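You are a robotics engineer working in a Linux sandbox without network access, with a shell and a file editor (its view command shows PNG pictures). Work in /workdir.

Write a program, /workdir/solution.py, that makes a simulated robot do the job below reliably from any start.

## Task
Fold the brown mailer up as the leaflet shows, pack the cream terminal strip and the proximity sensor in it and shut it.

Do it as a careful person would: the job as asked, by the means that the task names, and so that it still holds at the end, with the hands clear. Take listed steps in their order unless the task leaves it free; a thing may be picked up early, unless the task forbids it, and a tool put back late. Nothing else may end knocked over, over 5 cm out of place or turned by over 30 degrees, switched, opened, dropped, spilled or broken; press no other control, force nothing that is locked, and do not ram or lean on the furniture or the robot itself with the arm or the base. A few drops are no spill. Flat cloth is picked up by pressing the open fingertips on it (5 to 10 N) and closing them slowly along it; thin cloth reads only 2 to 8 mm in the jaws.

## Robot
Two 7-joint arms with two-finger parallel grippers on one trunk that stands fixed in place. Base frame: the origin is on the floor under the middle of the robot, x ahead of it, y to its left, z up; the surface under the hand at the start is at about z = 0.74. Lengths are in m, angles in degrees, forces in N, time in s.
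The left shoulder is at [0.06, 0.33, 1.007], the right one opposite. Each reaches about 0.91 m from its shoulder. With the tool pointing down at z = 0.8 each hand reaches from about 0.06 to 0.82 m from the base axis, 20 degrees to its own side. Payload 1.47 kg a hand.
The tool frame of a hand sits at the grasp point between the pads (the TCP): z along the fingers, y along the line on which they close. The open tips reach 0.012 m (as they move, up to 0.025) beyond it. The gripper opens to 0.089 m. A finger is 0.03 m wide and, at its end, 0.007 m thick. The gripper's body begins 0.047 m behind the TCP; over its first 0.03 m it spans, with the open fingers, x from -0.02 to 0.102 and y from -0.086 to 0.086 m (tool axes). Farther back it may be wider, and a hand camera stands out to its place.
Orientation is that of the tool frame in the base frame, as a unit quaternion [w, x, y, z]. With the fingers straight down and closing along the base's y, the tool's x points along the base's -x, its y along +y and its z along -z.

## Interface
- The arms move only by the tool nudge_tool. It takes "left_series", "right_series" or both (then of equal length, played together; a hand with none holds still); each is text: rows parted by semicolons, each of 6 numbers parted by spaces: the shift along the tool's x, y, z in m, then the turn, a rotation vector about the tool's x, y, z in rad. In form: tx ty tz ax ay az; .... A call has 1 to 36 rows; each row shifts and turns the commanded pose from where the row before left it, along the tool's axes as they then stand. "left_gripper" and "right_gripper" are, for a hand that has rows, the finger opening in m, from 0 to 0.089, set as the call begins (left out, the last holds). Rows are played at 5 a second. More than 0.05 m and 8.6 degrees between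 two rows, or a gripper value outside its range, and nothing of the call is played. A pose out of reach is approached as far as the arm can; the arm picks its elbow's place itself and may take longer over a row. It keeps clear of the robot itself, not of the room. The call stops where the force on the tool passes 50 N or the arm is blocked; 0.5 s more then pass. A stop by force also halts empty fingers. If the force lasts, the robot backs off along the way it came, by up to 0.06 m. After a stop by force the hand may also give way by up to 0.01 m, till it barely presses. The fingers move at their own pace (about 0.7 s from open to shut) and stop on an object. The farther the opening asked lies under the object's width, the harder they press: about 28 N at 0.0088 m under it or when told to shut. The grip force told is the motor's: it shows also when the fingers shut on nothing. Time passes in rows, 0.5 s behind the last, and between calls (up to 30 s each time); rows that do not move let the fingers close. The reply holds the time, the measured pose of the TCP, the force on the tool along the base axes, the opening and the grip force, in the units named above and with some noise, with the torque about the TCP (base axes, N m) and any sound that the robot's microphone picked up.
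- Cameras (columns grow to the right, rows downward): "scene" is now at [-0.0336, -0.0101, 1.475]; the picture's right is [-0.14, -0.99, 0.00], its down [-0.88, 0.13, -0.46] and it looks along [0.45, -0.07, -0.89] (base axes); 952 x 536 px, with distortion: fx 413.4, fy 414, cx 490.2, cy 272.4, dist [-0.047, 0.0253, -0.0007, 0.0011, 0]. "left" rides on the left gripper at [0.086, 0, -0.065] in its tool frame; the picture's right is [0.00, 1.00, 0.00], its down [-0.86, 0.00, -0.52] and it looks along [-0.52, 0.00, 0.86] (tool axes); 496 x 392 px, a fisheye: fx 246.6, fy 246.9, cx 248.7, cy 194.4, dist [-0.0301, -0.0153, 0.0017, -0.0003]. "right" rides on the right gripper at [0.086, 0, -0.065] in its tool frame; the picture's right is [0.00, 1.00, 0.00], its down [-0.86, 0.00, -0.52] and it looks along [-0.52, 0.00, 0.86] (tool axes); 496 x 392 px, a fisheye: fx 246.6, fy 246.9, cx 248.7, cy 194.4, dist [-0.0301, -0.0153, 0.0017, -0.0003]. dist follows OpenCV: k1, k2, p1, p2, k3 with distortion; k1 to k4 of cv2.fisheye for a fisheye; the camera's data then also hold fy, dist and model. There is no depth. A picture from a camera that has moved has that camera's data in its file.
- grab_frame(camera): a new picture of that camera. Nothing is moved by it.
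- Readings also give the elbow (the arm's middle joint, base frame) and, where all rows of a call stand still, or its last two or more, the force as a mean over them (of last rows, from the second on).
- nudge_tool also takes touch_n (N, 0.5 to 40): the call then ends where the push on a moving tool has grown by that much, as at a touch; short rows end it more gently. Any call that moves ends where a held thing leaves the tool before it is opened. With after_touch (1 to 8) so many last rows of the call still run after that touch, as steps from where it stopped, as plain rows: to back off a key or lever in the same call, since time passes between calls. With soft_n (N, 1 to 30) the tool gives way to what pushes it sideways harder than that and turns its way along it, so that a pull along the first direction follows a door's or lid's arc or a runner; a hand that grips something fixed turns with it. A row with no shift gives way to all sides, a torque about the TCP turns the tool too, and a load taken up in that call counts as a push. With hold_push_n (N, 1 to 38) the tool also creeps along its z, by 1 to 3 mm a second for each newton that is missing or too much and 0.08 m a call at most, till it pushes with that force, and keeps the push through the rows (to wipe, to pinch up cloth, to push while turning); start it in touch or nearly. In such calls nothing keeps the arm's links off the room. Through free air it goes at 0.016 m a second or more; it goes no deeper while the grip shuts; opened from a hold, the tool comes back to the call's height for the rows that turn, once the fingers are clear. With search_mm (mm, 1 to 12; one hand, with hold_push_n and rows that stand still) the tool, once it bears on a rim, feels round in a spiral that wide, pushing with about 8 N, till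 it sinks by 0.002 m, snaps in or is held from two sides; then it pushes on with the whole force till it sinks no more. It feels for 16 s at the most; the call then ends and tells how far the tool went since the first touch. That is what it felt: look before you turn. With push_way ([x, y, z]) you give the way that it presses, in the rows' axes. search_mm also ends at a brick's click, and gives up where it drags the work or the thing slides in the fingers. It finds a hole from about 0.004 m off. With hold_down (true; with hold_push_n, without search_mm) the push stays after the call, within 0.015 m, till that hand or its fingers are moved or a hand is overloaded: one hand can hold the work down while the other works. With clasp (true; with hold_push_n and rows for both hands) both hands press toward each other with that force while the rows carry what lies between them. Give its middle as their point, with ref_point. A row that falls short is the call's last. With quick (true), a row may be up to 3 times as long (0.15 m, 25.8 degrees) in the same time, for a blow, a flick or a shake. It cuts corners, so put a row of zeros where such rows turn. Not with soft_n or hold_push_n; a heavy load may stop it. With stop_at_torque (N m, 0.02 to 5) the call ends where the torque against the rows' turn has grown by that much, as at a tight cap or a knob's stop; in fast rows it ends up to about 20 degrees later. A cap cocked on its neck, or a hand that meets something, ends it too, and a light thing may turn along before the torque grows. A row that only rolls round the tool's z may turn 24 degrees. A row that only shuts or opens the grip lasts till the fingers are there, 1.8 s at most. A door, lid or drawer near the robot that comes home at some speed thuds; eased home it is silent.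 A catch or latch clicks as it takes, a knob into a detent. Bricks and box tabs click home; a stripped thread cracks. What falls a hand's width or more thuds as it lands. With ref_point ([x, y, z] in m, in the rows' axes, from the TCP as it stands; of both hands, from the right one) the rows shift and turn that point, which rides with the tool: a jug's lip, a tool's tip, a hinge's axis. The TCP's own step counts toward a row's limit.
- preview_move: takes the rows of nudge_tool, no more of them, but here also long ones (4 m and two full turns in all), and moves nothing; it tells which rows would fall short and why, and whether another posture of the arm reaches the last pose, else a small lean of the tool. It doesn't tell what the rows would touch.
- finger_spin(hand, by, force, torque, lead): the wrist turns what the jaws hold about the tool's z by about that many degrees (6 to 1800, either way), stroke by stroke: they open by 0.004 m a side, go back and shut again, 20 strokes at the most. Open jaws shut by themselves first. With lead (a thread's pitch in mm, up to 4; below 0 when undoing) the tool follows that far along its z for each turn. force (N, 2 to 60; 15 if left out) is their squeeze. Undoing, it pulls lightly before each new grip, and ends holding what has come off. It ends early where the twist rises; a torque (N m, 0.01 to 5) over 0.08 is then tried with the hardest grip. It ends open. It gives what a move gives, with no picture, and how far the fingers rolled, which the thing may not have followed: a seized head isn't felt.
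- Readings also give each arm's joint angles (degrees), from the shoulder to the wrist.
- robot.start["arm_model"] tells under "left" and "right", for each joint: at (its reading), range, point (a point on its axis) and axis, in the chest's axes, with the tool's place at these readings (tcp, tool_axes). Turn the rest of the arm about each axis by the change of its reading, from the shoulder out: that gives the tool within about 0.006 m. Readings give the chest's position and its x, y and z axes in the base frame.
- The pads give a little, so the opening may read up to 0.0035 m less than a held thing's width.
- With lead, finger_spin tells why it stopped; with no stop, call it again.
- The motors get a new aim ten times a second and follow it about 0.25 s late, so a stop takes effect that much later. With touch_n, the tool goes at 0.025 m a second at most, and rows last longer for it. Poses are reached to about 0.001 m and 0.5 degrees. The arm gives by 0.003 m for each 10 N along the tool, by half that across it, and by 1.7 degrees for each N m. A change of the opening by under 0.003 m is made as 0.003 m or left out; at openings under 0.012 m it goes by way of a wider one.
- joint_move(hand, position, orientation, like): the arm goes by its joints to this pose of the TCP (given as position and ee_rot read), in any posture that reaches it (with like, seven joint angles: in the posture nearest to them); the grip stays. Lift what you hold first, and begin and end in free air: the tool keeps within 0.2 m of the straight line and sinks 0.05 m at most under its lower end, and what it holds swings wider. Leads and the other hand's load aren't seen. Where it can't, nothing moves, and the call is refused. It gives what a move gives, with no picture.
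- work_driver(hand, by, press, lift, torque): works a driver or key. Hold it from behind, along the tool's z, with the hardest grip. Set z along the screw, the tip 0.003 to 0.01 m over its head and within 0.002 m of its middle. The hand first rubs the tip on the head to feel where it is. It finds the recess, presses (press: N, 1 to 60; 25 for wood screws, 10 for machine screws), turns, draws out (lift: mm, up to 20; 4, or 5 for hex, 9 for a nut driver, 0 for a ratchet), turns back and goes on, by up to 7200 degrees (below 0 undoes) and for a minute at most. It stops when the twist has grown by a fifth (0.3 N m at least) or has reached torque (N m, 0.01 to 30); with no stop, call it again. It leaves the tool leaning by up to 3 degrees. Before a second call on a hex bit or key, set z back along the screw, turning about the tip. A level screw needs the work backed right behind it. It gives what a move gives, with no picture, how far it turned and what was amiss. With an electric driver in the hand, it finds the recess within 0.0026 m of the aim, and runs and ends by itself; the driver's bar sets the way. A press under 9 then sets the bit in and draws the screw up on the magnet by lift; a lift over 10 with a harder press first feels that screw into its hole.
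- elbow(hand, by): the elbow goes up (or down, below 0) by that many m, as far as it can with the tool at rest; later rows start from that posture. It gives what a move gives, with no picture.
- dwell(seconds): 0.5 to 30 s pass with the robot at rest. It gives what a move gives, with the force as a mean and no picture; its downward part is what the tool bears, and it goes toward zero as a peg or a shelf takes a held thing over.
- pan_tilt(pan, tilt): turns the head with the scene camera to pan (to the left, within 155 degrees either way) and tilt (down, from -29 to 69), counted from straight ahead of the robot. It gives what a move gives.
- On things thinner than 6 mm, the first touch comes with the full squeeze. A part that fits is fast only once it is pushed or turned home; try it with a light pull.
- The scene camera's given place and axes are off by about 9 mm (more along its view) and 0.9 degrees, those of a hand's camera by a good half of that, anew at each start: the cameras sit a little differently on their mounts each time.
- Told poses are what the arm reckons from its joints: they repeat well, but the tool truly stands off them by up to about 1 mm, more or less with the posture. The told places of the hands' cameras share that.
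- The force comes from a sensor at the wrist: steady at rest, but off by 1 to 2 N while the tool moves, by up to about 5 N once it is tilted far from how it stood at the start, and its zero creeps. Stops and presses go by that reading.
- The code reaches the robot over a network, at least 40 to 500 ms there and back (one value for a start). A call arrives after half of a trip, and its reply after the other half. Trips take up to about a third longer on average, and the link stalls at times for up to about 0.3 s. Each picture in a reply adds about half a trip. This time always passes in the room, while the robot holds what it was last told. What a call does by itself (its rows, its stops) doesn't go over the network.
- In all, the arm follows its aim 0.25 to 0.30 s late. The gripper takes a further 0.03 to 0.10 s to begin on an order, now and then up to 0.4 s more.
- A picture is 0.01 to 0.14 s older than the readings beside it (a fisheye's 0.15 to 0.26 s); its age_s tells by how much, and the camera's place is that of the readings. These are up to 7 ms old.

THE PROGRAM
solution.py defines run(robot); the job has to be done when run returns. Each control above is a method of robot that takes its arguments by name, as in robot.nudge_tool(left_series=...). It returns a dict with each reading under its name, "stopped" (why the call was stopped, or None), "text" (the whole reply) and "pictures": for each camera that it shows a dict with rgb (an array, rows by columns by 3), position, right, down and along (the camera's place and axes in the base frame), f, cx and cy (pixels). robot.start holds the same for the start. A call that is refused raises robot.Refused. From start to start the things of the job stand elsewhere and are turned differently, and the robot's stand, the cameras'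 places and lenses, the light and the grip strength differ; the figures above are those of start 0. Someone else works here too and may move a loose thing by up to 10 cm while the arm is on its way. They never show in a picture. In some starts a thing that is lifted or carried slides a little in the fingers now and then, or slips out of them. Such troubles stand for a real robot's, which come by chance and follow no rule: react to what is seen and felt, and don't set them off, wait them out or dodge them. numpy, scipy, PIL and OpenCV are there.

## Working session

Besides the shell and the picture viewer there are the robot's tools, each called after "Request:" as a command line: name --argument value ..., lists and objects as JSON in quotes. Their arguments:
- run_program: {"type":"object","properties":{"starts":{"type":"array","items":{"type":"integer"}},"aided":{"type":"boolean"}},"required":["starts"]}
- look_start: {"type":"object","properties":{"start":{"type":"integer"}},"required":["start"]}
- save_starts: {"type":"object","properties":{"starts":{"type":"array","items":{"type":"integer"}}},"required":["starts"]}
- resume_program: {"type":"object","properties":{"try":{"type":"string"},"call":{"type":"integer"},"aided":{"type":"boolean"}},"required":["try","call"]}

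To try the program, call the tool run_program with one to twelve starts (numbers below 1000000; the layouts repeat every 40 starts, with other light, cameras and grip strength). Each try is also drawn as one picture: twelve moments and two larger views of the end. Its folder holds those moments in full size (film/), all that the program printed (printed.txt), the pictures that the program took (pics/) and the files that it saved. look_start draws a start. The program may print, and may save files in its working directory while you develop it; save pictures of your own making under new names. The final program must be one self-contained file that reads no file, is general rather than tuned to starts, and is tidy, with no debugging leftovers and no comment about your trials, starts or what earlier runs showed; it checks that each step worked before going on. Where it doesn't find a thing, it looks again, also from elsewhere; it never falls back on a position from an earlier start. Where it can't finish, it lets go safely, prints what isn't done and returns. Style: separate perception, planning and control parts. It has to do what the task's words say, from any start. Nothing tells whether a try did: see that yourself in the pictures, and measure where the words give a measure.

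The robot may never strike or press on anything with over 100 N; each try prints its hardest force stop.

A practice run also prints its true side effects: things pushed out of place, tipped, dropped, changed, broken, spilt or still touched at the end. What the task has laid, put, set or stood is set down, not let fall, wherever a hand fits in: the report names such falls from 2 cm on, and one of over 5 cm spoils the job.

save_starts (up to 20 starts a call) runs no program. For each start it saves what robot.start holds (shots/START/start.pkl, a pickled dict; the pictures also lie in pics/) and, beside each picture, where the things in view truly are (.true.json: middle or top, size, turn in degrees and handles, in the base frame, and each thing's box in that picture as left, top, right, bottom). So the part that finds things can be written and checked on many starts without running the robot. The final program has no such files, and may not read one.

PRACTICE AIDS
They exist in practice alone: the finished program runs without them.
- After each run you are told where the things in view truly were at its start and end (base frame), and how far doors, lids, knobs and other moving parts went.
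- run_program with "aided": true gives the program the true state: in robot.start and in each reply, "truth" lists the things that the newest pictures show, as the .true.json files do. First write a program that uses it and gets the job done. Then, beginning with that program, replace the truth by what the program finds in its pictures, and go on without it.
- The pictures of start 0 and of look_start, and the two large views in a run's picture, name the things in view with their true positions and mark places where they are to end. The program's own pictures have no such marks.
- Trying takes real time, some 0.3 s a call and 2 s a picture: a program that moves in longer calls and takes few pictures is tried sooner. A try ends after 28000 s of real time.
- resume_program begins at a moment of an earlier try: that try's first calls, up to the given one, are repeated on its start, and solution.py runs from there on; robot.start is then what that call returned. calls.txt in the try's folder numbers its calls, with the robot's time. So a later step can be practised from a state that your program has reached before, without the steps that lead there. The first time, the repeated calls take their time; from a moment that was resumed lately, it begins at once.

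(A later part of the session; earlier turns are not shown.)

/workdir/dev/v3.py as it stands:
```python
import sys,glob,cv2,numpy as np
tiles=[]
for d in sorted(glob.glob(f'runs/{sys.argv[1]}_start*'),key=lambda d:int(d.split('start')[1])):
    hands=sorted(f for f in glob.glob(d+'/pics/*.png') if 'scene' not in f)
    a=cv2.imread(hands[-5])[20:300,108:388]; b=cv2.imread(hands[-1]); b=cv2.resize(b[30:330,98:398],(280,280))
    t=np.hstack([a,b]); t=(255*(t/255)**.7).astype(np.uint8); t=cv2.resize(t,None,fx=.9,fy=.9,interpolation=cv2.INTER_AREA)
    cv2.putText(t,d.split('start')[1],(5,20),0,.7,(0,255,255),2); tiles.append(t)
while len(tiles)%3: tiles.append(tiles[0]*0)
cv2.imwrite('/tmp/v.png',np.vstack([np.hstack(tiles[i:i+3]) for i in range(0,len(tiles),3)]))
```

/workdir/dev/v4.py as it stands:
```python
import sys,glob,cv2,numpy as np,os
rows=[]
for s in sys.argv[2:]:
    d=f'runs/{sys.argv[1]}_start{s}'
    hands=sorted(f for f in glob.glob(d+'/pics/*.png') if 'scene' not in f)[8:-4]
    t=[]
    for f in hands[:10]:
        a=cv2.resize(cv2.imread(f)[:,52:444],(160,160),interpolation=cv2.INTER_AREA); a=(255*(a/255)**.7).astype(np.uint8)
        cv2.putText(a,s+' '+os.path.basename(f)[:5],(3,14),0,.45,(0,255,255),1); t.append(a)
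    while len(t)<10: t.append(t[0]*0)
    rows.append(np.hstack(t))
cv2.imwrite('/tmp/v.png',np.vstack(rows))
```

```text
truly, at the end (base frame, m): brown mailer middle [0.418, -0.147, 0.741], turned -91.0 degrees; grey t-shirt middle [0.557, 0.317, 0.784], its own corners (two of the hem, then the upper outer ends) [[0.566, 0.223, 0.744], [0.538, 0.327, 0.742], [0.686, 0.236, 0.752], [0.498, 0.248, 0.741]], the middle of its top edge [0.59, 0.427, 0.744], 12% lying open; brown mailer right wall top middle [0.416, -0.238, 0.805], turned to 87.5 degrees (shut 90.0, open 0.0); yellow cloth middle [0.516, -0.63, 0.757], its own corners [[0.617, -0.604, 0.748], [0.596, -0.685, 0.741], [0.464, -0.665, 0.741], [0.467, -0.529, 0.741]], 29% lying open; brown mailer right outer wall middle [0.416, -0.241, 0.773], turned to 89.6 degrees (shut 90.0, open 0.0); brown mailer right inner wall middle [0.416, -0.234, 0.774], turned to 91.8 degrees (shut 90.0, open 0.0); brown mailer left wall top middle [0.419, -0.057, 0.805], turned to 85.6 degrees (shut 90.0, open 0.0); brown mailer lid middle [0.418, -0.147, 0.802], turned to 91.4 degrees (shut 90.0, open 0.0); brown mailer left outer wall middle [0.419, -0.054, 0.773], turned to 89.6 degrees (shut 90.0, open 0.0); brown mailer left inner wall middle [0.419, -0.061, 0.774], turned to 93.7 degrees (shut 90.0, open 0.0); folded grey t-shirt middle [0.404, 0.581, 0.769], turned -89.0 degrees; brown mailer front wall middle [0.361, -0.147, 0.773], turned to 89.4 degrees (shut 90.0, open 0.0)
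truly, parts that move: brown mailer left wall top turns from 90 (shut) to 0 (open) degrees: 0 at the start, 0 to 98.8 on the way, 85.6 at the end; brown mailer left outer wall turns from 90 (shut) to 0 (open) degrees: -0 at the start, -0 to 90.4 on the way, 89.6 at the end; brown mailer left inner wall turns from 90 (shut) to 0 (open) degrees: 0 at the start, 0 to 110.3 on the way, 93.7 at the end; brown mailer left back ear turns from 90 (shut) to 0 (open) degrees: 0 at the start, -5.1 to 131.4 on the way, 89.5 at the end; brown mailer right back ear turns from 90 (shut) to 0 (open) degrees: 0 at the start, -5.1 to 136.7 on the way, 89.5 at the end; brown mailer left front ear turns from 90 (shut) to 0 (open) degrees: -0 at the start, -11.6 to 144.1 on the way, 89.5 at the end; brown mailer right inner wall turns from 90 (shut) to 0 (open) degrees: 0 at the start, 0 to 107.3 on the way, 91.8 at the end; brown mailer right wall top turns from 90 (shut) to 0 (open) degrees: 0 at the start, 0 to 99.6 on the way, 87.5 at the end
The mailer is folded, packed and shut.

start 250: the program ran to its end; ended at 1095 s after 397 calls; force stops 0; side effects: none; picture: runs/075_start250/film.png
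truly, at the start (base frame, m): brown mailer middle [0.419, -0.051, 0.741], turned -62.0 degrees; cream terminal strip middle [0.44, 0.3, 0.748], turned -123.0 degrees; brown mailer inside top [0.422, -0.05, 0.743], turned -62.0 degrees; proximity sensor middle [0.447, -0.41, 0.752], turned -116.0 degrees; brown mailer right inner wall middle [0.509, -0.223, 0.741], turned to 0.0 degrees (shut 90.0, open 0.0); brown mailer right wall top middle [0.493, -0.193, 0.741], turned to 0.0 degrees (shut 90.0, open 0.0); brown mailer left back ear middle [0.442, 0.091, 0.741], turned to 0.0 degrees (shut 90.0, open 0.0); brown mailer right outer wall middle [0.477, -0.162, 0.741], turned to -0.0 degrees (shut 90.0, open 0.0); brown mailer left lid wing middle [0.525, 0.123, 0.741], turned to 0.0 degrees (shut 90.0, open 0.0); brown mailer left inner wall middle [0.329, 0.121, 0.741], turned to 0.0 degrees (shut 90.0, open 0.0); brown mailer left wall top middle [0.345, 0.09, 0.741], turned to 0.0 degrees (shut 90.0, open 0.0); brown mailer right back ear middle [0.549, -0.113, 0.741], turned to 0.0 degrees (shut 90.0, open 0.0); brown mailer left outer wall middle [0.361, 0.059, 0.741], turned to -0.0 degrees (shut 90.0, open 0.0); brown mailer right front ear middle [0.395, -0.193, 0.741], turned to -0.0 degrees (shut 90.0, open 0.0); yellow cloth middle [0.616, -0.529, 0.757], its own corners [[0.717, -0.504, 0.748], [0.697, -0.584, 0.741], [0.564, -0.565, 0.741], [0.567, -0.429, 0.741]], 29% lying open; brown mailer right lid wing middle [0.622, -0.064, 0.741], turned to 0.0 degrees (shut 90.0, open 0.0)
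truly, at the end (base frame, m): brown mailer middle [0.464, 0.013, 0.741], turned -77.0 degrees; brown mailer left wall top middle [0.445, 0.101, 0.805], turned to 87.1 degrees (shut 90.0, open 0.0); grey t-shirt middle [0.657, 0.417, 0.784], its own corners (two of the hem, then the upper outer ends) [[0.666, 0.323, 0.744], [0.638, 0.428, 0.742], [0.786, 0.337, 0.752], [0.597, 0.348, 0.741]], the middle of its top edge [0.689, 0.528, 0.744], 12% lying open; brown mailer right wall top middle [0.484, -0.075, 0.805], turned to 87.0 degrees (shut 90.0, open 0.0); brown mailer left outer wall middle [0.444, 0.104, 0.773], turned to 89.6 degrees (shut 90.0, open 0.0); brown mailer left inner wall middle [0.445, 0.097, 0.774], turned to 92.2 degrees (shut 90.0, open 0.0); brown mailer right outer wall middle [0.485, -0.079, 0.773], turned to 89.6 degrees (shut 90.0, open 0.0); brown mailer right inner wall middle [0.483, -0.072, 0.774], turned to 92.4 degrees (shut 90.0, open 0.0); yellow cloth middle [0.616, -0.529, 0.757], its own corners [[0.717, -0.504, 0.748], [0.697, -0.584, 0.741], [0.564, -0.565, 0.741], [0.567, -0.429, 0.741]], 29% lying open; brown mailer lid middle [0.465, 0.013, 0.802], turned to 91.4 degrees (shut 90.0, open 0.0); folded grey t-shirt middle [0.503, 0.681, 0.769], turned -89.0 degrees; brown mailer front wall middle [0.409, 0.0, 0.773], turned to 89.4 degrees (shut 90.0, open 0.0)
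truly, parts that move: brown mailer right inner wall turns from 90 (shut) to 0 (open) degrees: 0 at the start, 0 to 108.2 on the way, 92.4 at the end; brown mailer right wall top turns from 90 (shut) to 0 (open) degrees: 0 at the start, 0 to 99 on the way, 87 at the end; brown mailer left back ear turns from 90 (shut) to 0 (open) degrees: 0 at the start, -4.9 to 137 on the way, 89.5 at the end; brown mailer right outer wall turns from 90 (shut) to 0 (open) degrees: -0 at the start, -0 to 90.4 on the way, 89.6 at the end; brown mailer left lid wing turns from 90 (shut) to 0 (open) degrees: 0 at the start, -7 to 172 on the way, 103.2 at the end; brown mailer left inner wall turns from 90 (shut) to 0 (open) degrees: 0 at the start, 0 to 108.7 on the way, 92.2 at the end; brown mailer left wall top turns from 90 (shut) to 0 (open) degrees: 0 at the start, 0 to 99.6 on the way, 87.1 at the end; brown mailer right back ear turns from 90 (shut) to 0 (open) degrees: 0 at the start, -4.9 to 134.1 on the way, 89.5 at the end
The mailer is folded, packed and shut.

start 252: the program ran to its end; ended at 927 s after 380 calls; force stops 0; side effects: none; picture: runs/075_start252/film.png
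truly, at the start (base frame, m): brown mailer middle [0.48, -0.134, 0.741], turned -112.0 degrees; cream terminal strip middle [0.434, 0.256, 0.748], turned 53.0 degrees; brown mailer inside top [0.484, -0.136, 0.743], turned -112.0 degrees; proximity sensor middle [0.437, -0.441, 0.752], turned -106.0 degrees; brown mailer left front ear middle [0.443, 0.005, 0.741], turned to -0.0 degrees (shut 90.0, open 0.0); brown mailer left wall top middle [0.54, 0.014, 0.741], turned to 0.0 degrees (shut 90.0, open 0.0); brown mailer left inner wall middle [0.553, 0.046, 0.741], turned to 0.0 degrees (shut 90.0, open 0.0); brown mailer left outer wall middle [0.527, -0.018, 0.741], turned to -0.0 degrees (shut 90.0, open 0.0); brown mailer front wall middle [0.399, -0.101, 0.741], turned to 0.0 degrees (shut 90.0, open 0.0); brown mailer left back ear middle [0.603, -0.06, 0.741], turned to 0.0 degrees (shut 90.0, open 0.0); brown mailer right inner wall middle [0.407, -0.314, 0.741], turned to 0.0 degrees (shut 90.0, open 0.0); brown mailer right wall top middle [0.42, -0.283, 0.741], turned to 0.0 degrees (shut 90.0, open 0.0); brown mailer right back ear middle [0.517, -0.273, 0.741], turned to 0.0 degrees (shut 90.0, open 0.0); brown mailer right outer wall middle [0.433, -0.25, 0.741], turned to -0.0 degrees (shut 90.0, open 0.0); brown mailer right lid wing middle [0.603, -0.297, 0.741], turned to 0.0 degrees (shut 90.0, open 0.0); brown mailer back wall middle [0.562, -0.167, 0.741], turned to -0.0 degrees (shut 90.0, open 0.0)
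truly, at the end (base frame, m): brown mailer middle [0.464, -0.025, 0.741], turned -83.0 degrees; brown mailer left wall top middle [0.452, 0.065, 0.805], turned to 85.8 degrees (shut 90.0, open 0.0); grey t-shirt middle [0.657, 0.367, 0.784], its own corners (two of the hem, then the upper outer ends) [[0.666, 0.273, 0.744], [0.638, 0.378, 0.742], [0.786, 0.287, 0.752], [0.597, 0.298, 0.741]], the middle of its top edge [0.689, 0.478, 0.744], 12% lying open; brown mailer right wall top middle [0.475, -0.114, 0.805], turned to 90.1 degrees (shut 90.0, open 0.0); brown mailer left outer wall middle [0.452, 0.068, 0.773], turned to 89.6 degrees (shut 90.0, open 0.0); brown mailer left inner wall middle [0.453, 0.061, 0.774], turned to 93.6 degrees (shut 90.0, open 0.0); brown mailer left lid wing middle [0.455, 0.051, 0.78], turned to 103.2 degrees (shut 90.0, open 0.0); brown mailer right outer wall middle [0.476, -0.118, 0.773], turned to 89.6 degrees (shut 90.0, open 0.0); brown mailer right inner wall middle [0.475, -0.11, 0.774], turned to 89.3 degrees (shut 90.0, open 0.0); yellow cloth middle [0.616, -0.579, 0.757], its own corners [[0.717, -0.554, 0.748], [0.697, -0.634, 0.741], [0.564, -0.615, 0.741], [0.567, -0.479, 0.741]], 29% lying open; folded grey t-shirt middle [0.503, 0.631, 0.769], turned -89.0 degrees; brown mailer lid middle [0.464, -0.025, 0.802], turned to 91.5 degrees (shut 90.0, open 0.0); brown mailer front wall middle [0.407, -0.032, 0.773], turned to 89.4 degrees (shut 90.0, open 0.0); brown mailer tuck flap middle [0.41, -0.032, 0.772], turned to 88.1 degrees (shut 90.0, open 0.0)
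truly, parts that move: brown mailer left front ear turns from 90 (shut) to 0 (open) degrees: -0 at the start, -12.5 to 142.8 on the way, 89.5 at the end; brown mailer left wall top turns from 90 (shut) to 0 (open) degrees: 0 at the start, 0 to 98.6 on the way, 85.8 at the end; brown mailer left inner wall turns from 90 (shut) to 0 (open) degrees: 0 at the start, 0 to 110.1 on the way, 93.6 at the end; brown mailer left outer wall turns from 90 (shut) to 0 (open) degrees: -0 at the start, -0 to 90.4 on the way, 89.6 at the end; brown mailer front wall turns from 90 (shut) to 0 (open) degrees: 0 at the start, 0 to 142.4 on the way, 89.4 at the end; brown mailer left back ear turns from 90 (shut) to 0 (open) degrees: 0 at the start, -4.3 to 132.4 on the way, 89.5 at the end; brown mailer right inner wall turns from 90 (shut) to 0 (open) degrees: 0 at the start, 0 to 104.1 on the way, 89.3 at the end; brown mailer right wall top turns from 90 (shut) to 0 (open) degrees: 0 at the start, 0 to 99.5 on the way, 90.1 at the end
The mailer is folded, packed and shut.

start 253: the program ran to its end; ended at 952 s after 377 calls; force stops 0; side effects: none; picture: runs/075_start253/film.png
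truly, at the start (base frame, m): brown mailer middle [0.374, -0.197, 0.741], turned -77.0 degrees; cream terminal strip middle [0.36, 0.171, 0.748], turned -88.0 degrees; brown mailer inside top [0.378, -0.196, 0.743], turned -77.0 degrees; proximity sensor middle [0.36, -0.43, 0.752], turned -90.0 degrees; brown mailer right inner wall middle [0.417, -0.386, 0.741], turned to 0.0 degrees (shut 90.0, open 0.0); yellow cloth middle [0.516, -0.579, 0.757], its own corners [[0.617, -0.554, 0.748], [0.597, -0.634, 0.741], [0.464, -0.615, 0.741], [0.467, -0.479, 0.741]], 29% lying open; brown mailer right wall top middle [0.41, -0.353, 0.741], turned to 0.0 degrees (shut 90.0, open 0.0); brown mailer left back ear middle [0.433, -0.065, 0.741], turned to 0.0 degrees (shut 90.0, open 0.0); brown mailer left lid wing middle [0.521, -0.055, 0.741], turned to 0.0 degrees (shut 90.0, open 0.0); brown mailer right outer wall middle [0.402, -0.319, 0.741], turned to -0.0 degrees (shut 90.0, open 0.0); brown mailer left inner wall middle [0.33, -0.008, 0.741], turned to 0.0 degrees (shut 90.0, open 0.0); brown mailer left wall top middle [0.338, -0.041, 0.741], turned to 0.0 degrees (shut 90.0, open 0.0); brown mailer left outer wall middle [0.346, -0.075, 0.741], turned to -0.0 degrees (shut 90.0, open 0.0); brown mailer right back ear middle [0.484, -0.289, 0.741], turned to 0.0 degrees (shut 90.0, open 0.0); brown mailer right front ear middle [0.315, -0.328, 0.741], turned to -0.0 degrees (shut 90.0, open 0.0); brown mailer lid middle [0.544, -0.158, 0.741], turned to -0.0 degrees (shut 90.0, open 0.0)
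truly, at the end (base frame, m): brown mailer middle [0.471, -0.058, 0.741], turned -88.0 degrees; grey t-shirt middle [0.557, 0.367, 0.784], its own corners (two of the hem, then the upper outer ends) [[0.566, 0.273, 0.744], [0.538, 0.378, 0.742], [0.686, 0.287, 0.752], [0.497, 0.298, 0.741]], the middle of its top edge [0.589, 0.478, 0.744], 12% lying open; yellow cloth middle [0.516, -0.579, 0.757], its own corners [[0.617, -0.554, 0.748], [0.597, -0.634, 0.741], [0.464, -0.615, 0.741], [0.467, -0.479, 0.741]], 29% lying open; brown mailer left wall top middle [0.467, 0.032, 0.805], turned to 85.0 degrees (shut 90.0, open 0.0); brown mailer right wall top middle [0.475, -0.148, 0.805], turned to 85.9 degrees (shut 90.0, open 0.0); brown mailer left outer wall middle [0.467, 0.035, 0.773], turned to 89.6 degrees (shut 90.0, open 0.0); brown mailer left inner wall middle [0.468, 0.028, 0.774], turned to 94.4 degrees (shut 90.0, open 0.0); brown mailer right outer wall middle [0.475, -0.152, 0.773], turned to 89.6 degrees (shut 90.0, open 0.0); brown mailer right inner wall middle [0.475, -0.144, 0.774], turned to 93.4 degrees (shut 90.0, open 0.0); brown mailer lid middle [0.472, -0.058, 0.802], turned to 91.4 degrees (shut 90.0, open 0.0); folded grey t-shirt middle [0.403, 0.631, 0.769], turned -89.0 degrees
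truly, parts that move: brown mailer right inner wall turns from 90 (shut) to 0 (open) degrees: 0 at the start, 0 to 109.8 on the way, 93.4 at the end; brown mailer right wall top turns from 90 (shut) to 0 (open) degrees: 0 at the start, 0 to 99.6 on the way, 85.9 at the end; brown mailer left back ear turns from 90 (shut) to 0 (open) degrees: 0 at the start, -4.6 to 133.6 on the way, 89.5 at the end; brown mailer left lid wing turns from 90 (shut) to 0 (open) degrees: 0 at the start, 0 to 172 on the way, 103.2 at the end; brown mailer right outer wall turns from 90 (shut) to 0 (open) degrees: -0 at the start, -0 to 90.4 on the way, 89.6 at the end; brown mailer left inner wall turns from 90 (shut) to 0 (open) degrees: 0 at the start, 0 to 109.8 on the way, 94.4 at the end; brown mailer left wall top turns from 90 (shut) to 0 (open) degrees: 0 at the start, 0 to 99.1 on the way, 85 at the end; brown mailer left outer wall turns from 90 (shut) to 0 (open) degrees: -0 at the start, -0 to 90.4 on the way, 89.6 at the end
The mailer is folded, packed and shut.

start 255: the program ran to its end; ended at 942 s after 373 calls; force stops 0; side effects: none; picture: runs/075_start255/film.png
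truly, at the start (base frame, m): brown mailer middle [0.362, 0.035, 0.741], turned -80.0 degrees; cream terminal strip middle [0.374, 0.348, 0.748], turned 113.0 degrees; brown mailer inside top [0.366, 0.035, 0.743], turned -80.0 degrees; proximity sensor middle [0.343, -0.301, 0.752], turned -99.0 degrees; brown mailer right back ear middle [0.467, -0.064, 0.741], turned to 0.0 degrees (shut 90.0, open 0.0); brown mailer right lid wing middle [0.552, -0.04, 0.741], turned to 0.0 degrees (shut 90.0, open 0.0); brown mailer right inner wall middle [0.394, -0.157, 0.741], turned to 0.0 degrees (shut 90.0, open 0.0); brown mailer right wall top middle [0.389, -0.123, 0.741], turned to 0.0 degrees (shut 90.0, open 0.0); brown mailer right outer wall middle [0.383, -0.089, 0.741], turned to -0.0 degrees (shut 90.0, open 0.0); brown mailer left back ear middle [0.428, 0.163, 0.741], turned to 0.0 degrees (shut 90.0, open 0.0); brown mailer left outer wall middle [0.341, 0.158, 0.741], turned to -0.0 degrees (shut 90.0, open 0.0); brown mailer left lid wing middle [0.517, 0.168, 0.741], turned to 0.0 degrees (shut 90.0, open 0.0); mailer leaflet middle [0.764, -0.01, 0.873], turned -89.0 degrees; brown mailer left wall top middle [0.335, 0.192, 0.741], turned to 0.0 degrees (shut 90.0, open 0.0); brown mailer left inner wall middle [0.33, 0.226, 0.741], turned to 0.0 degrees (shut 90.0, open 0.0); yellow cloth middle [0.516, -0.429, 0.757], its own corners [[0.617, -0.404, 0.748], [0.596, -0.484, 0.741], [0.464, -0.465, 0.741], [0.467, -0.329, 0.741]], 29% lying open
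truly, at the end (base frame, m): grey t-shirt middle [0.557, 0.517, 0.784], its own corners (two of the hem, then the upper outer ends) [[0.565, 0.423, 0.744], [0.538, 0.528, 0.742], [0.686, 0.437, 0.752], [0.497, 0.448, 0.741]], the middle of its top edge [0.589, 0.628, 0.744], 12% lying open; yellow cloth middle [0.516, -0.429, 0.757], its own corners [[0.617, -0.404, 0.748], [0.596, -0.484, 0.741], [0.464, -0.465, 0.741], [0.467, -0.329, 0.741]], 29% lying open; brown mailer left wall top middle [0.402, 0.147, 0.805], turned to 87.9 degrees (shut 90.0, open 0.0); brown mailer right wall top middle [0.431, -0.031, 0.805], turned to 85.3 degrees (shut 90.0, open 0.0); brown mailer left outer wall middle [0.402, 0.15, 0.773], turned to 89.6 degrees (shut 90.0, open 0.0); brown mailer right outer wall middle [0.431, -0.034, 0.773], turned to 89.6 degrees (shut 90.0, open 0.0); brown mailer left inner wall middle [0.403, 0.143, 0.774], turned to 91.5 degrees (shut 90.0, open 0.0); brown mailer right inner wall middle [0.43, -0.027, 0.774], turned to 94.0 degrees (shut 90.0, open 0.0); brown mailer lid middle [0.417, 0.058, 0.802], turned to 91.4 degrees (shut 90.0, open 0.0); brown mailer front wall middle [0.36, 0.049, 0.773], turned to 89.4 degrees (shut 90.0, open 0.0); brown mailer back wall middle [0.472, 0.067, 0.773], turned to 91.0 degrees (shut 90.0, open 0.0)
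truly, parts that move: brown mailer right back ear turns from 90 (shut) to 0 (open) degrees: 0 at the start, -4.7 to 137.4 on the way, 89.5 at the end; brown mailer right lid wing turns from 90 (shut) to 0 (open) degrees: 0 at the start, 0 to 172 on the way, 103.2 at the end; brown mailer right inner wall turns from 90 (shut) to 0 (open) degrees: 0 at the start, 0 to 107.9 on the way, 94 at the end; brown mailer right wall top turns from 90 (shut) to 0 (open) degrees: 0 at the start, 0 to 99.1 on the way, 85.3 at the end; brown mailer right outer wall turns from 90 (shut) to 0 (open) degrees: -0 at the start, -0 to 90.4 on the way, 89.6 at the end; brown mailer left back ear turns from 90 (shut) to 0 (open) degrees: 0 at the start, -4.7 to 137.4 on the way, 89.5 at the end; brown mailer left outer wall turns from 90 (shut) to 0 (open) degrees: -0 at the start, -0 to 90.4 on the way, 89.6 at the end; brown mailer left lid wing turns from 90 (shut) to 0 (open) degrees: 0 at the start, -7.4 to 172 on the way, 103.2 at the end
The mailer is folded, packed and shut.

start 257: the program ran to its end; ended at 1010 s after 428 calls; force stops 0; side effects: none; picture: runs/075_start257/film.png
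truly, at the start (base frame, m): brown mailer middle [0.355, -0.159, 0.741], turned -109.0 degrees; cream terminal strip middle [0.367, 0.198, 0.748], turned 135.0 degrees; brown mailer inside top [0.359, -0.16, 0.743], turned -109.0 degrees; proximity sensor middle [0.37, -0.475, 0.752], turned -118.0 degrees; brown mailer left wall top middle [0.407, -0.007, 0.741], turned to 0.0 degrees (shut 90.0, open 0.0); brown mailer left inner wall middle [0.418, 0.025, 0.741], turned to 0.0 degrees (shut 90.0, open 0.0); brown mailer left back ear middle [0.474, -0.078, 0.741], turned to 0.0 degrees (shut 90.0, open 0.0); brown mailer left outer wall middle [0.395, -0.04, 0.741], turned to -0.0 degrees (shut 90.0, open 0.0); brown mailer left lid wing middle [0.554, -0.116, 0.741], turned to 0.0 degrees (shut 90.0, open 0.0); brown mailer left front ear middle [0.31, -0.022, 0.741], turned to -0.0 degrees (shut 90.0, open 0.0); brown mailer back wall middle [0.438, -0.187, 0.741], turned to -0.0 degrees (shut 90.0, open 0.0); brown mailer lid middle [0.52, -0.215, 0.741], turned to -0.0 degrees (shut 90.0, open 0.0); brown mailer front wall middle [0.272, -0.13, 0.741], turned to 0.0 degrees (shut 90.0, open 0.0); mailer leaflet middle [0.776, -0.08, 0.873], turned -91.0 degrees; brown mailer tuck flap middle [0.598, -0.242, 0.741], turned to -0.0 degrees (shut 90.0, open 0.0); brown mailer right back ear middle [0.399, -0.295, 0.741], turned to 0.0 degrees (shut 90.0, open 0.0)
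truly, at the end (base frame, m): brown mailer middle [0.433, -0.088, 0.741], turned -84.0 degrees; grey t-shirt middle [0.557, 0.317, 0.784], its own corners (two of the hem, then the upper outer ends) [[0.566, 0.223, 0.744], [0.538, 0.328, 0.742], [0.686, 0.237, 0.752], [0.497, 0.248, 0.741]], the middle of its top edge [0.589, 0.428, 0.744], 12% lying open; brown mailer right wall top middle [0.442, -0.177, 0.805], turned to 88.2 degrees (shut 90.0, open 0.0); brown mailer left wall top middle [0.423, 0.002, 0.805], turned to 87.5 degrees (shut 90.0, open 0.0); yellow cloth middle [0.516, -0.629, 0.757], its own corners [[0.617, -0.604, 0.748], [0.597, -0.684, 0.741], [0.464, -0.665, 0.741], [0.467, -0.529, 0.741]], 29% lying open; brown mailer right outer wall middle [0.443, -0.181, 0.773], turned to 89.6 degrees (shut 90.0, open 0.0); brown mailer left outer wall middle [0.423, 0.005, 0.773], turned to 89.6 degrees (shut 90.0, open 0.0); brown mailer right inner wall middle [0.442, -0.174, 0.774], turned to 91.2 degrees (shut 90.0, open 0.0); brown mailer left inner wall middle [0.424, -0.002, 0.774], turned to 91.9 degrees (shut 90.0, open 0.0); folded grey t-shirt middle [0.403, 0.581, 0.769], turned -89.0 degrees; brown mailer lid middle [0.433, -0.088, 0.802], turned to 91.5 degrees (shut 90.0, open 0.0); brown mailer front wall middle [0.376, -0.094, 0.773], turned to 89.4 degrees (shut 90.0, open 0.0); folded grey t-shirt middle [0.409, 0.588, 0.75], turned -91.0 degrees
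truly, parts that move: brown mailer left wall top turns from 90 (shut) to 0 (open) degrees: 0 at the start, 0 to 99 on the way, 87.5 at the end; brown mailer left inner wall turns from 90 (shut) to 0 (open) degrees: 0 at the start, 0 to 109.7 on the way, 91.9 at the end; brown mailer left back ear turns from 90 (shut) to 0 (open) degrees: 0 at the start, -4.1 to 135.1 on the way, 89.5 at the end; brown mailer left outer wall turns from 90 (shut) to 0 (open) degrees: -0 at the start, -0 to 90.4 on the way, 89.6 at the end; brown mailer left lid wing turns from 90 (shut) to 0 (open) degrees: 0 at the start, 0 to 172 on the way, 103.2 at the end; brown mailer left front ear turns from 90 (shut) to 0 (open) degrees: -0 at the start, -12.4 to 144.1 on the way, 89.5 at the end; brown mailer back wall turns from 90 (shut) to 0 (open) degrees: -0 at the start, -0 to 137.4 on the way, 90.9 at the end; brown mailer lid turns from 90 (shut) to 0 (open) degrees: -0 at the start, -2.1 to 91.5 on the way, 91.5 at the end
The mailer is folded, packed and shut.

start 261: the program ran to its end; ended at 942 s after 373 calls; force stops 0; side effects: none; picture: runs/075_start261/film.png
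truly, at the start (base frame, m): brown mailer middle [0.427, -0.158, 0.741], turned -108.0 degrees; cream terminal strip middle [0.435, 0.178, 0.748], turned 179.0 degrees; brown mailer inside top [0.431, -0.159, 0.743], turned -108.0 degrees; proximity sensor middle [0.426, -0.449, 0.752], turned -83.0 degrees; brown mailer left wall top middle [0.476, -0.006, 0.741], turned to 0.0 degrees (shut 90.0, open 0.0); brown mailer left inner wall middle [0.486, 0.027, 0.741], turned to 0.0 degrees (shut 90.0, open 0.0); brown mailer left outer wall middle [0.465, -0.039, 0.741], turned to -0.0 degrees (shut 90.0, open 0.0); brown mailer left front ear middle [0.38, -0.022, 0.741], turned to -0.0 degrees (shut 90.0, open 0.0); brown mailer left back ear middle [0.545, -0.075, 0.741], turned to 0.0 degrees (shut 90.0, open 0.0); brown mailer front wall middle [0.343, -0.131, 0.741], turned to 0.0 degrees (shut 90.0, open 0.0); brown mailer back wall middle [0.511, -0.185, 0.741], turned to -0.0 degrees (shut 90.0, open 0.0); brown mailer left lid wing middle [0.625, -0.112, 0.741], turned to 0.0 degrees (shut 90.0, open 0.0); brown mailer lid middle [0.593, -0.212, 0.741], turned to -0.0 degrees (shut 90.0, open 0.0); brown mailer right inner wall middle [0.367, -0.343, 0.741], turned to 0.0 degrees (shut 90.0, open 0.0); yellow cloth middle [0.566, -0.579, 0.757], its own corners [[0.667, -0.554, 0.748], [0.647, -0.634, 0.741], [0.514, -0.615, 0.741], [0.517, -0.479, 0.741]], 29% lying open; brown mailer right wall top middle [0.378, -0.31, 0.741], turned to 0.0 degrees (shut 90.0, open 0.0)
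truly, at the end (base frame, m): brown mailer middle [0.44, -0.086, 0.741], turned -88.0 degrees; grey t-shirt middle [0.607, 0.367, 0.784], its own corners (two of the hem, then the upper outer ends) [[0.616, 0.273, 0.744], [0.588, 0.378, 0.742], [0.736, 0.287, 0.752], [0.547, 0.298, 0.741]], the middle of its top edge [0.639, 0.478, 0.744], 12% lying open; brown mailer right wall top middle [0.443, -0.176, 0.805], turned to 84.5 degrees (shut 90.0, open 0.0); brown mailer left wall top middle [0.437, 0.004, 0.805], turned to 90.0 degrees (shut 90.0, open 0.0); yellow cloth middle [0.566, -0.579, 0.757], its own corners [[0.667, -0.554, 0.748], [0.647, -0.634, 0.741], [0.514, -0.615, 0.741], [0.517, -0.479, 0.741]], 29% lying open; brown mailer right outer wall middle [0.443, -0.179, 0.773], turned to 89.6 degrees (shut 90.0, open 0.0); brown mailer left outer wall middle [0.437, 0.007, 0.773], turned to 89.6 degrees (shut 90.0, open 0.0); brown mailer right inner wall middle [0.443, -0.172, 0.774], turned to 94.8 degrees (shut 90.0, open 0.0); brown mailer lid middle [0.44, -0.086, 0.802], turned to 91.4 degrees (shut 90.0, open 0.0)
truly, parts that move: brown mailer left wall top turns from 90 (shut) to 0 (open) degrees: 0 at the start, 0 to 99 on the way, 90 at the end; brown mailer left inner wall turns from 90 (shut) to 0 (open) degrees: 0 at the start, 0 to 103.3 on the way, 89.4 at the end; brown mailer left outer wall turns from 90 (shut) to 0 (open) degrees: -0 at the start, -0 to 90.4 on the way, 89.6 at the end; brown mailer left front ear turns from 90 (shut) to 0 (open) degrees: -0 at the start, -12.7 to 146.8 on the way, 89.5 at the end; brown mailer left back ear turns from 90 (shut) to 0 (open) degrees: 0 at the start, -3.8 to 134.2 on the way, 89.5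 at the end; brown mailer front wall turns from 90 (shut) to 0 (open) degrees: 0 at the start, 0 to 142.5 on the way, 89.4 at the end; brown mailer back wall turns from 90 (shut) to 0 (open) degrees: -0 at the start, -0 to 137.2 on the way, 91 at the end; brown mailer left lid wing turns from 90 (shut) to 0 (open) degrees: 0 at the start, 0 to 172 on the way, 103.2 at the end
The mailer is folded, packed and shut.
```

```bash
cd /workdir; python3 dev/v3.py 075; cp /tmp/v.png /tmp/v075.png; python3 dev/v4.py 075 249 250 252 253 257; cp /tmp/v.png /tmp/v075b.png; for s in 241 242 244 247 248 249 250 252 253 255 257 261; do echo $s $(cat runs/075_start$s/printed.txt | tr '\n' '|'); done; ls runs/075_start257
```

```text
241 The mailer is folded, packed and shut.|
242 The mailer is folded, packed and shut.|
244 The mailer is folded, packed and shut.|
247 The mailer is folded, packed and shut.|
248 The mailer is folded, packed and shut.|
249 The mailer is folded, packed and shut.|
250 The mailer is folded, packed and shut.|
252 The mailer is folded, packed and shut.|
253 The mailer is folded, packed and shut.|
255 The mailer is folded, packed and shut.|
257 The mailer is folded, packed and shut.|
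261 The mailer is folded, packed and shut.|
calls.txt
film
film.png
pics
printed.txt
solution.py
```

View /tmp/v075.png

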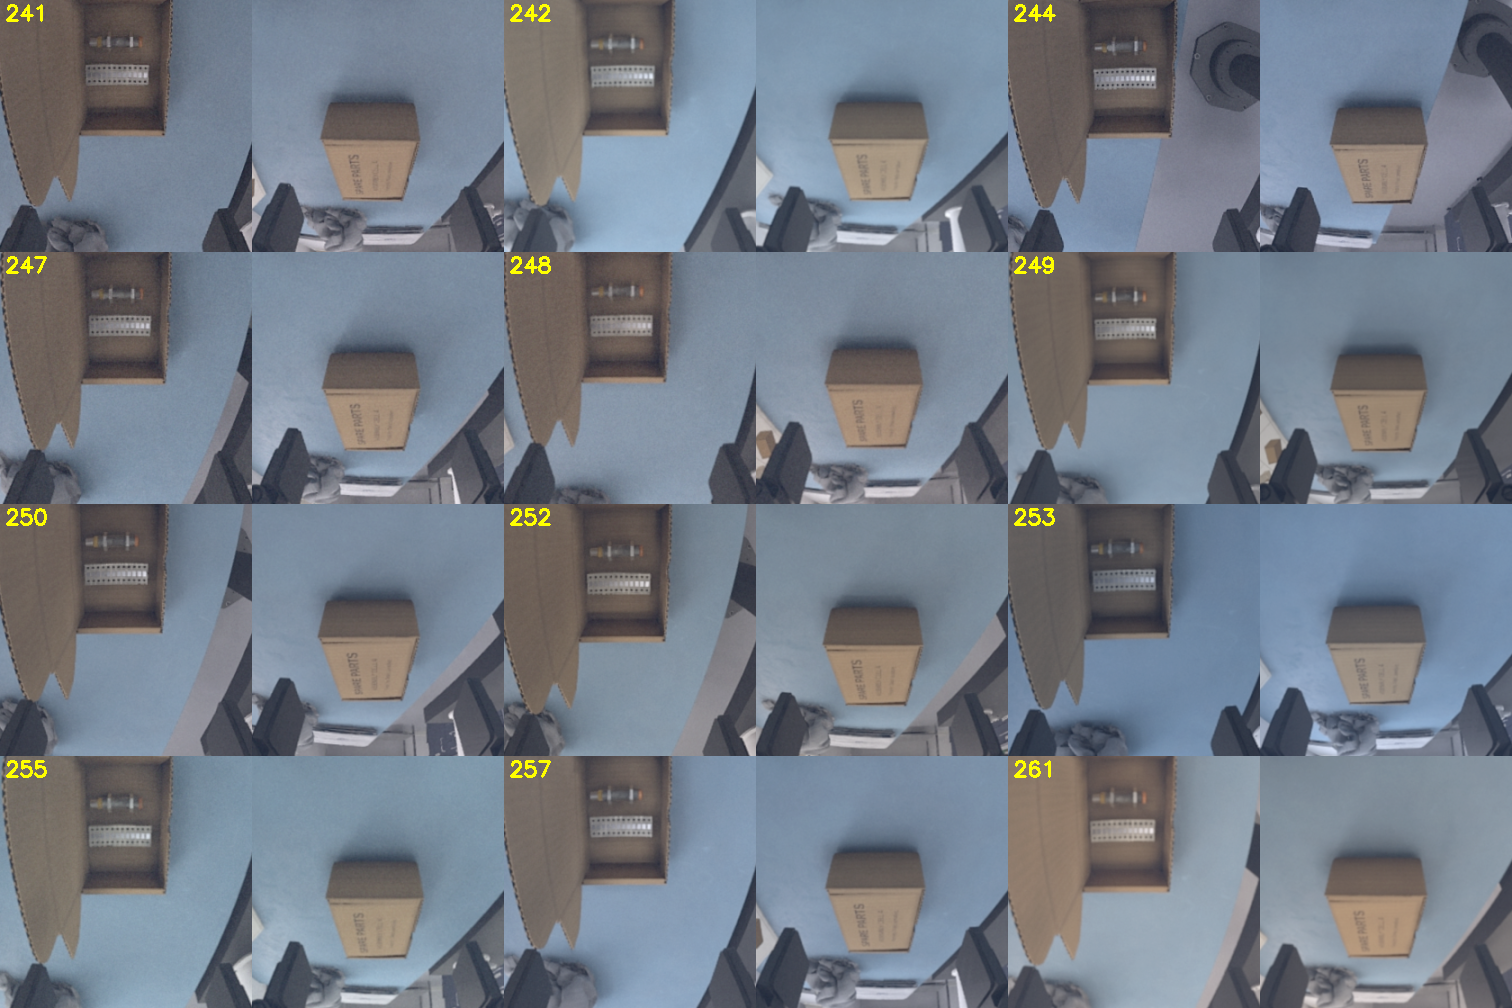

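View /tmp/v075b.png

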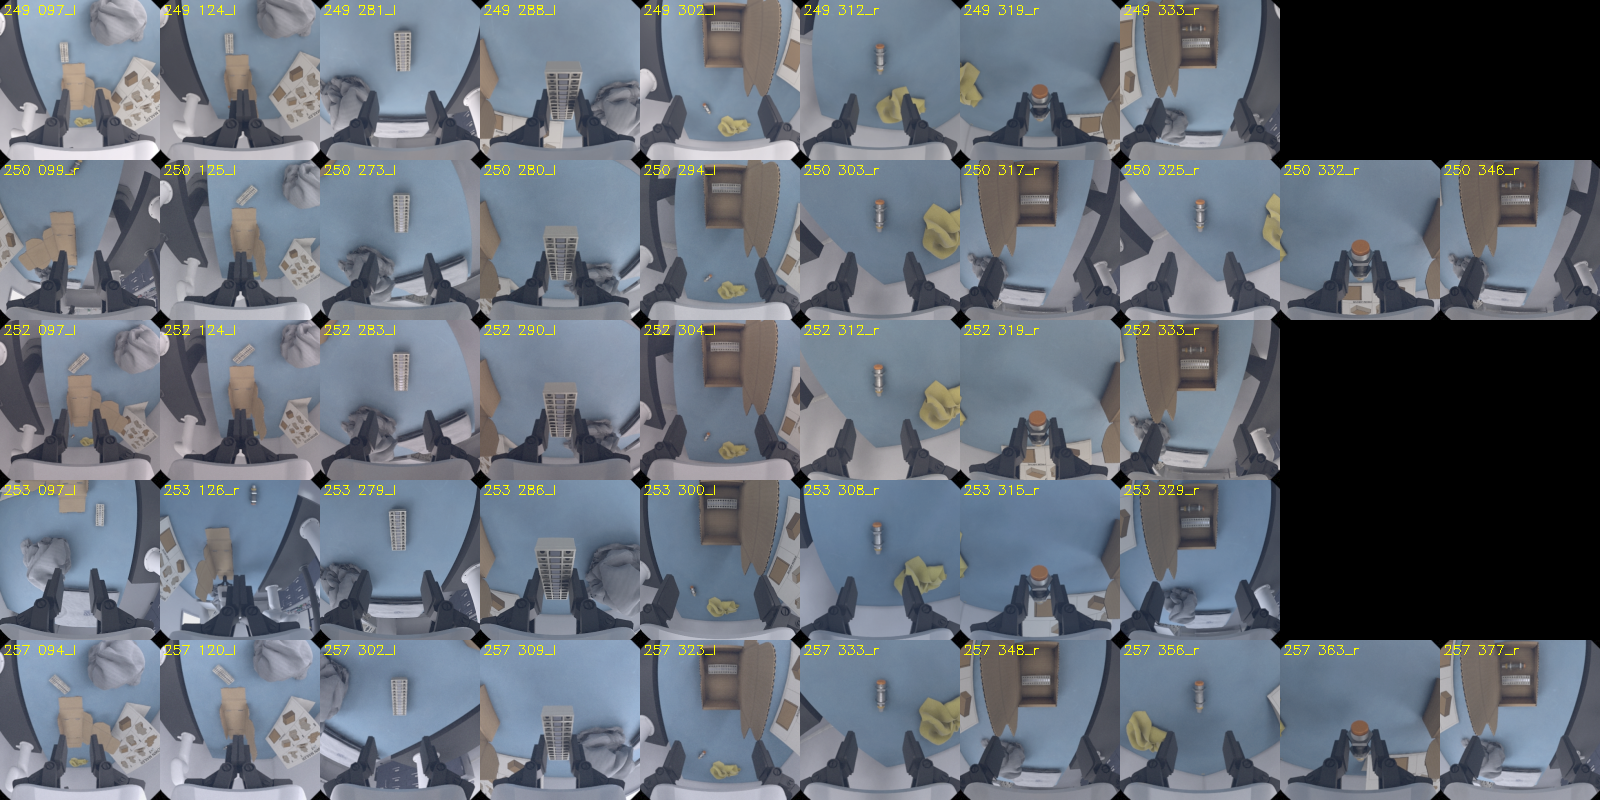

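```bash
cd /workdir; sed -n '302,314p' runs/075_start250/calls.txt | cut -c1-260; echo; sed -n '332,345p' runs/075_start257/calls.txt | cut -c1-260; ls src; wc -l src/*.py
```

```text
302 844.0 s nudge_tool
303 847.0 s nudge_tool
304 847.4 s grab_frame
305 849.0 s nudge_tool
306 850.2 s nudge_tool
307 856.0 s joint_move
308 857.8 s nudge_tool
309 861.2 s nudge_tool
310 862.6 s dwell
311 863.1 s grab_frame
312 867.6 s nudge_tool
313 868.0 s grab_frame
314 874.8 s joint_move

332 798.3 s nudge_tool
333 799.5 s nudge_tool
334 802.0 s nudge_tool
335 804.0 s nudge_tool
336 806.5 s nudge_tool
337 806.6 s grab_frame
338 807.6 s nudge_tool
339 808.4 s nudge_tool
340 813.9 s joint_move
341 815.3 s nudge_tool
342 818.4 s nudge_tool
343 819.4 s dwell
344 819.5 s grab_frame
345 823.4 s nudge_tool
a_geometry.py
b_mailer.py
c_perception.py
d_ways.py
e_postures.py
f_control.py
g_job.py
  108 src/a_geometry.py
  104 src/b_mailer.py
  329 src/c_perception.py
  363 src/d_ways.py
  210 src/e_postures.py
  132 src/f_control.py
  654 src/g_job.py
 1900 total
```

```bash
cd /workdir; grep -n "^def \|^class \|^# " solution.py | head -200
```

```text
20:class Failed(Exception):
24:# ======================================================================================
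25:# Geometry
26:# ======================================================================================
28:def cos_sin(angle):
32:def turn(axis, angle):
39:def rx(angle):
43:def ry(angle):
47:def rz(angle):
51:def rotvec(rotation):
55:def pose_of(position=(0, 0, 0), rotation=np.eye(3)):
61:def about(point, rotation):
66:def shifted(pose, shift):
70:def apply(pose, points):
74:def within(points, frame, half_x, half_y):
79:def gap(a, b):
84:def blend(a, b, share):
89:def densify(start, poses, step, angle_step):
100:def span(first, last, step):
105:def resample(polygon, step):
111:# ======================================================================================
112:# The mailer
113:# ======================================================================================
122:def cutting_plan():
157:def panel_poses(folds):
167:class Mailer:
188:# ======================================================================================
189:# The parts
190:# ======================================================================================
193:class Part:
215:# ======================================================================================
216:# Perception
217:# ======================================================================================
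223:class View:
263:def sample(image, pixels):
269:class Plan:
297:def fill(shape, loops, zoom=1):
304:def disc(radius):
308:def greyness(tint):
312:def detail(image):
317:def newly_grey(tints, earlier):
322:def match_part(image, plan, part, least, seen=np.asarray, ground=0.0):
351:class Table:
359:class Sight:
544:# ======================================================================================
545:# Planning: the ways of the tool, in the mailer's frame
547:# A way is a dict of legs, each a list of poses, in the order in which they are travelled.
548:# ======================================================================================
559:def aim(side, camera, lean=0.0, pitch=0.0):
564:def finger_length(opening):
569:def tips_at(point, rotation, opening=0.0, jaw=(0, 0, 0)):
575:def pushing(panel, spot, folds, rotation, opening=0.0):
584:def pinching(panel, spot, folds, rotation):
590:def ways_to_survey(side):
596:def way_to_press(point, rotation):
604:def ways_to_hold_back_wall(side):
608:def ways_to_hold_outer_wall(side):
612:def ways_to_hold_wall_top(side):
623:def front_edge(tilt):
628:def front_pinch(side, camera, tilt, wall, lean=15):
634:def way_to_drag(side, camera, goal):
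646:def ways_to_lift(side, goal):
678:def ways_to_bend_back_wall(side, rest):
701:def ways_to_pinch_front(side, wall):
708:def ways_to_pinch_tuck(side, wall):
719:def ways_to_fold_ears(side, folds):
734:def rolled(side, pose, angle):
741:# The inner fingertip's y and z and the hand's lean; while the wall is rolled in, the opening comes first.
747:def ways_to_roll_in(side):
768:def ways_to_scan(side):
773:def fouls(pose, opening, points):
782:def lies_clear(part, foot):
788:def place_for(part, packed):
798:def shift_away_from(foot):
804:def grasp_of(part):
809:def ways_to_pack(side, part, foot, opening, place, folds):
838:def ways_to_look_inside(side):
846:def ways_to_fold_wing(side):
861:def ways_to_fold_tuck(side, folds):
874:def ways_to_lower_lid(side, start=0, leans=STRADDLE_LEANS):
891:def ways_to_press_lid(side):
903:def ways_to_look_at_lid(side):
907:# ======================================================================================
908:# Planning: where to work, and the postures of the arms
909:# ======================================================================================
914:def choose_work_place(table, mailer):
940:def fold_margin(joints):
946:class Arm:
1001:class Option:
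1009:def least_cost(options):
1013:class Planner:
1117:# ======================================================================================
1118:# Control
1119:# ======================================================================================
1124:class Rig:
1224:class Trip:
1249:# ======================================================================================
1250:# The job
1251:# ======================================================================================
1259:def holds_card(opening):
1263:def holds_doubled_card(opening):
1267:def holds(part, opening):
1271:class Job:
1888:def run(robot):
```

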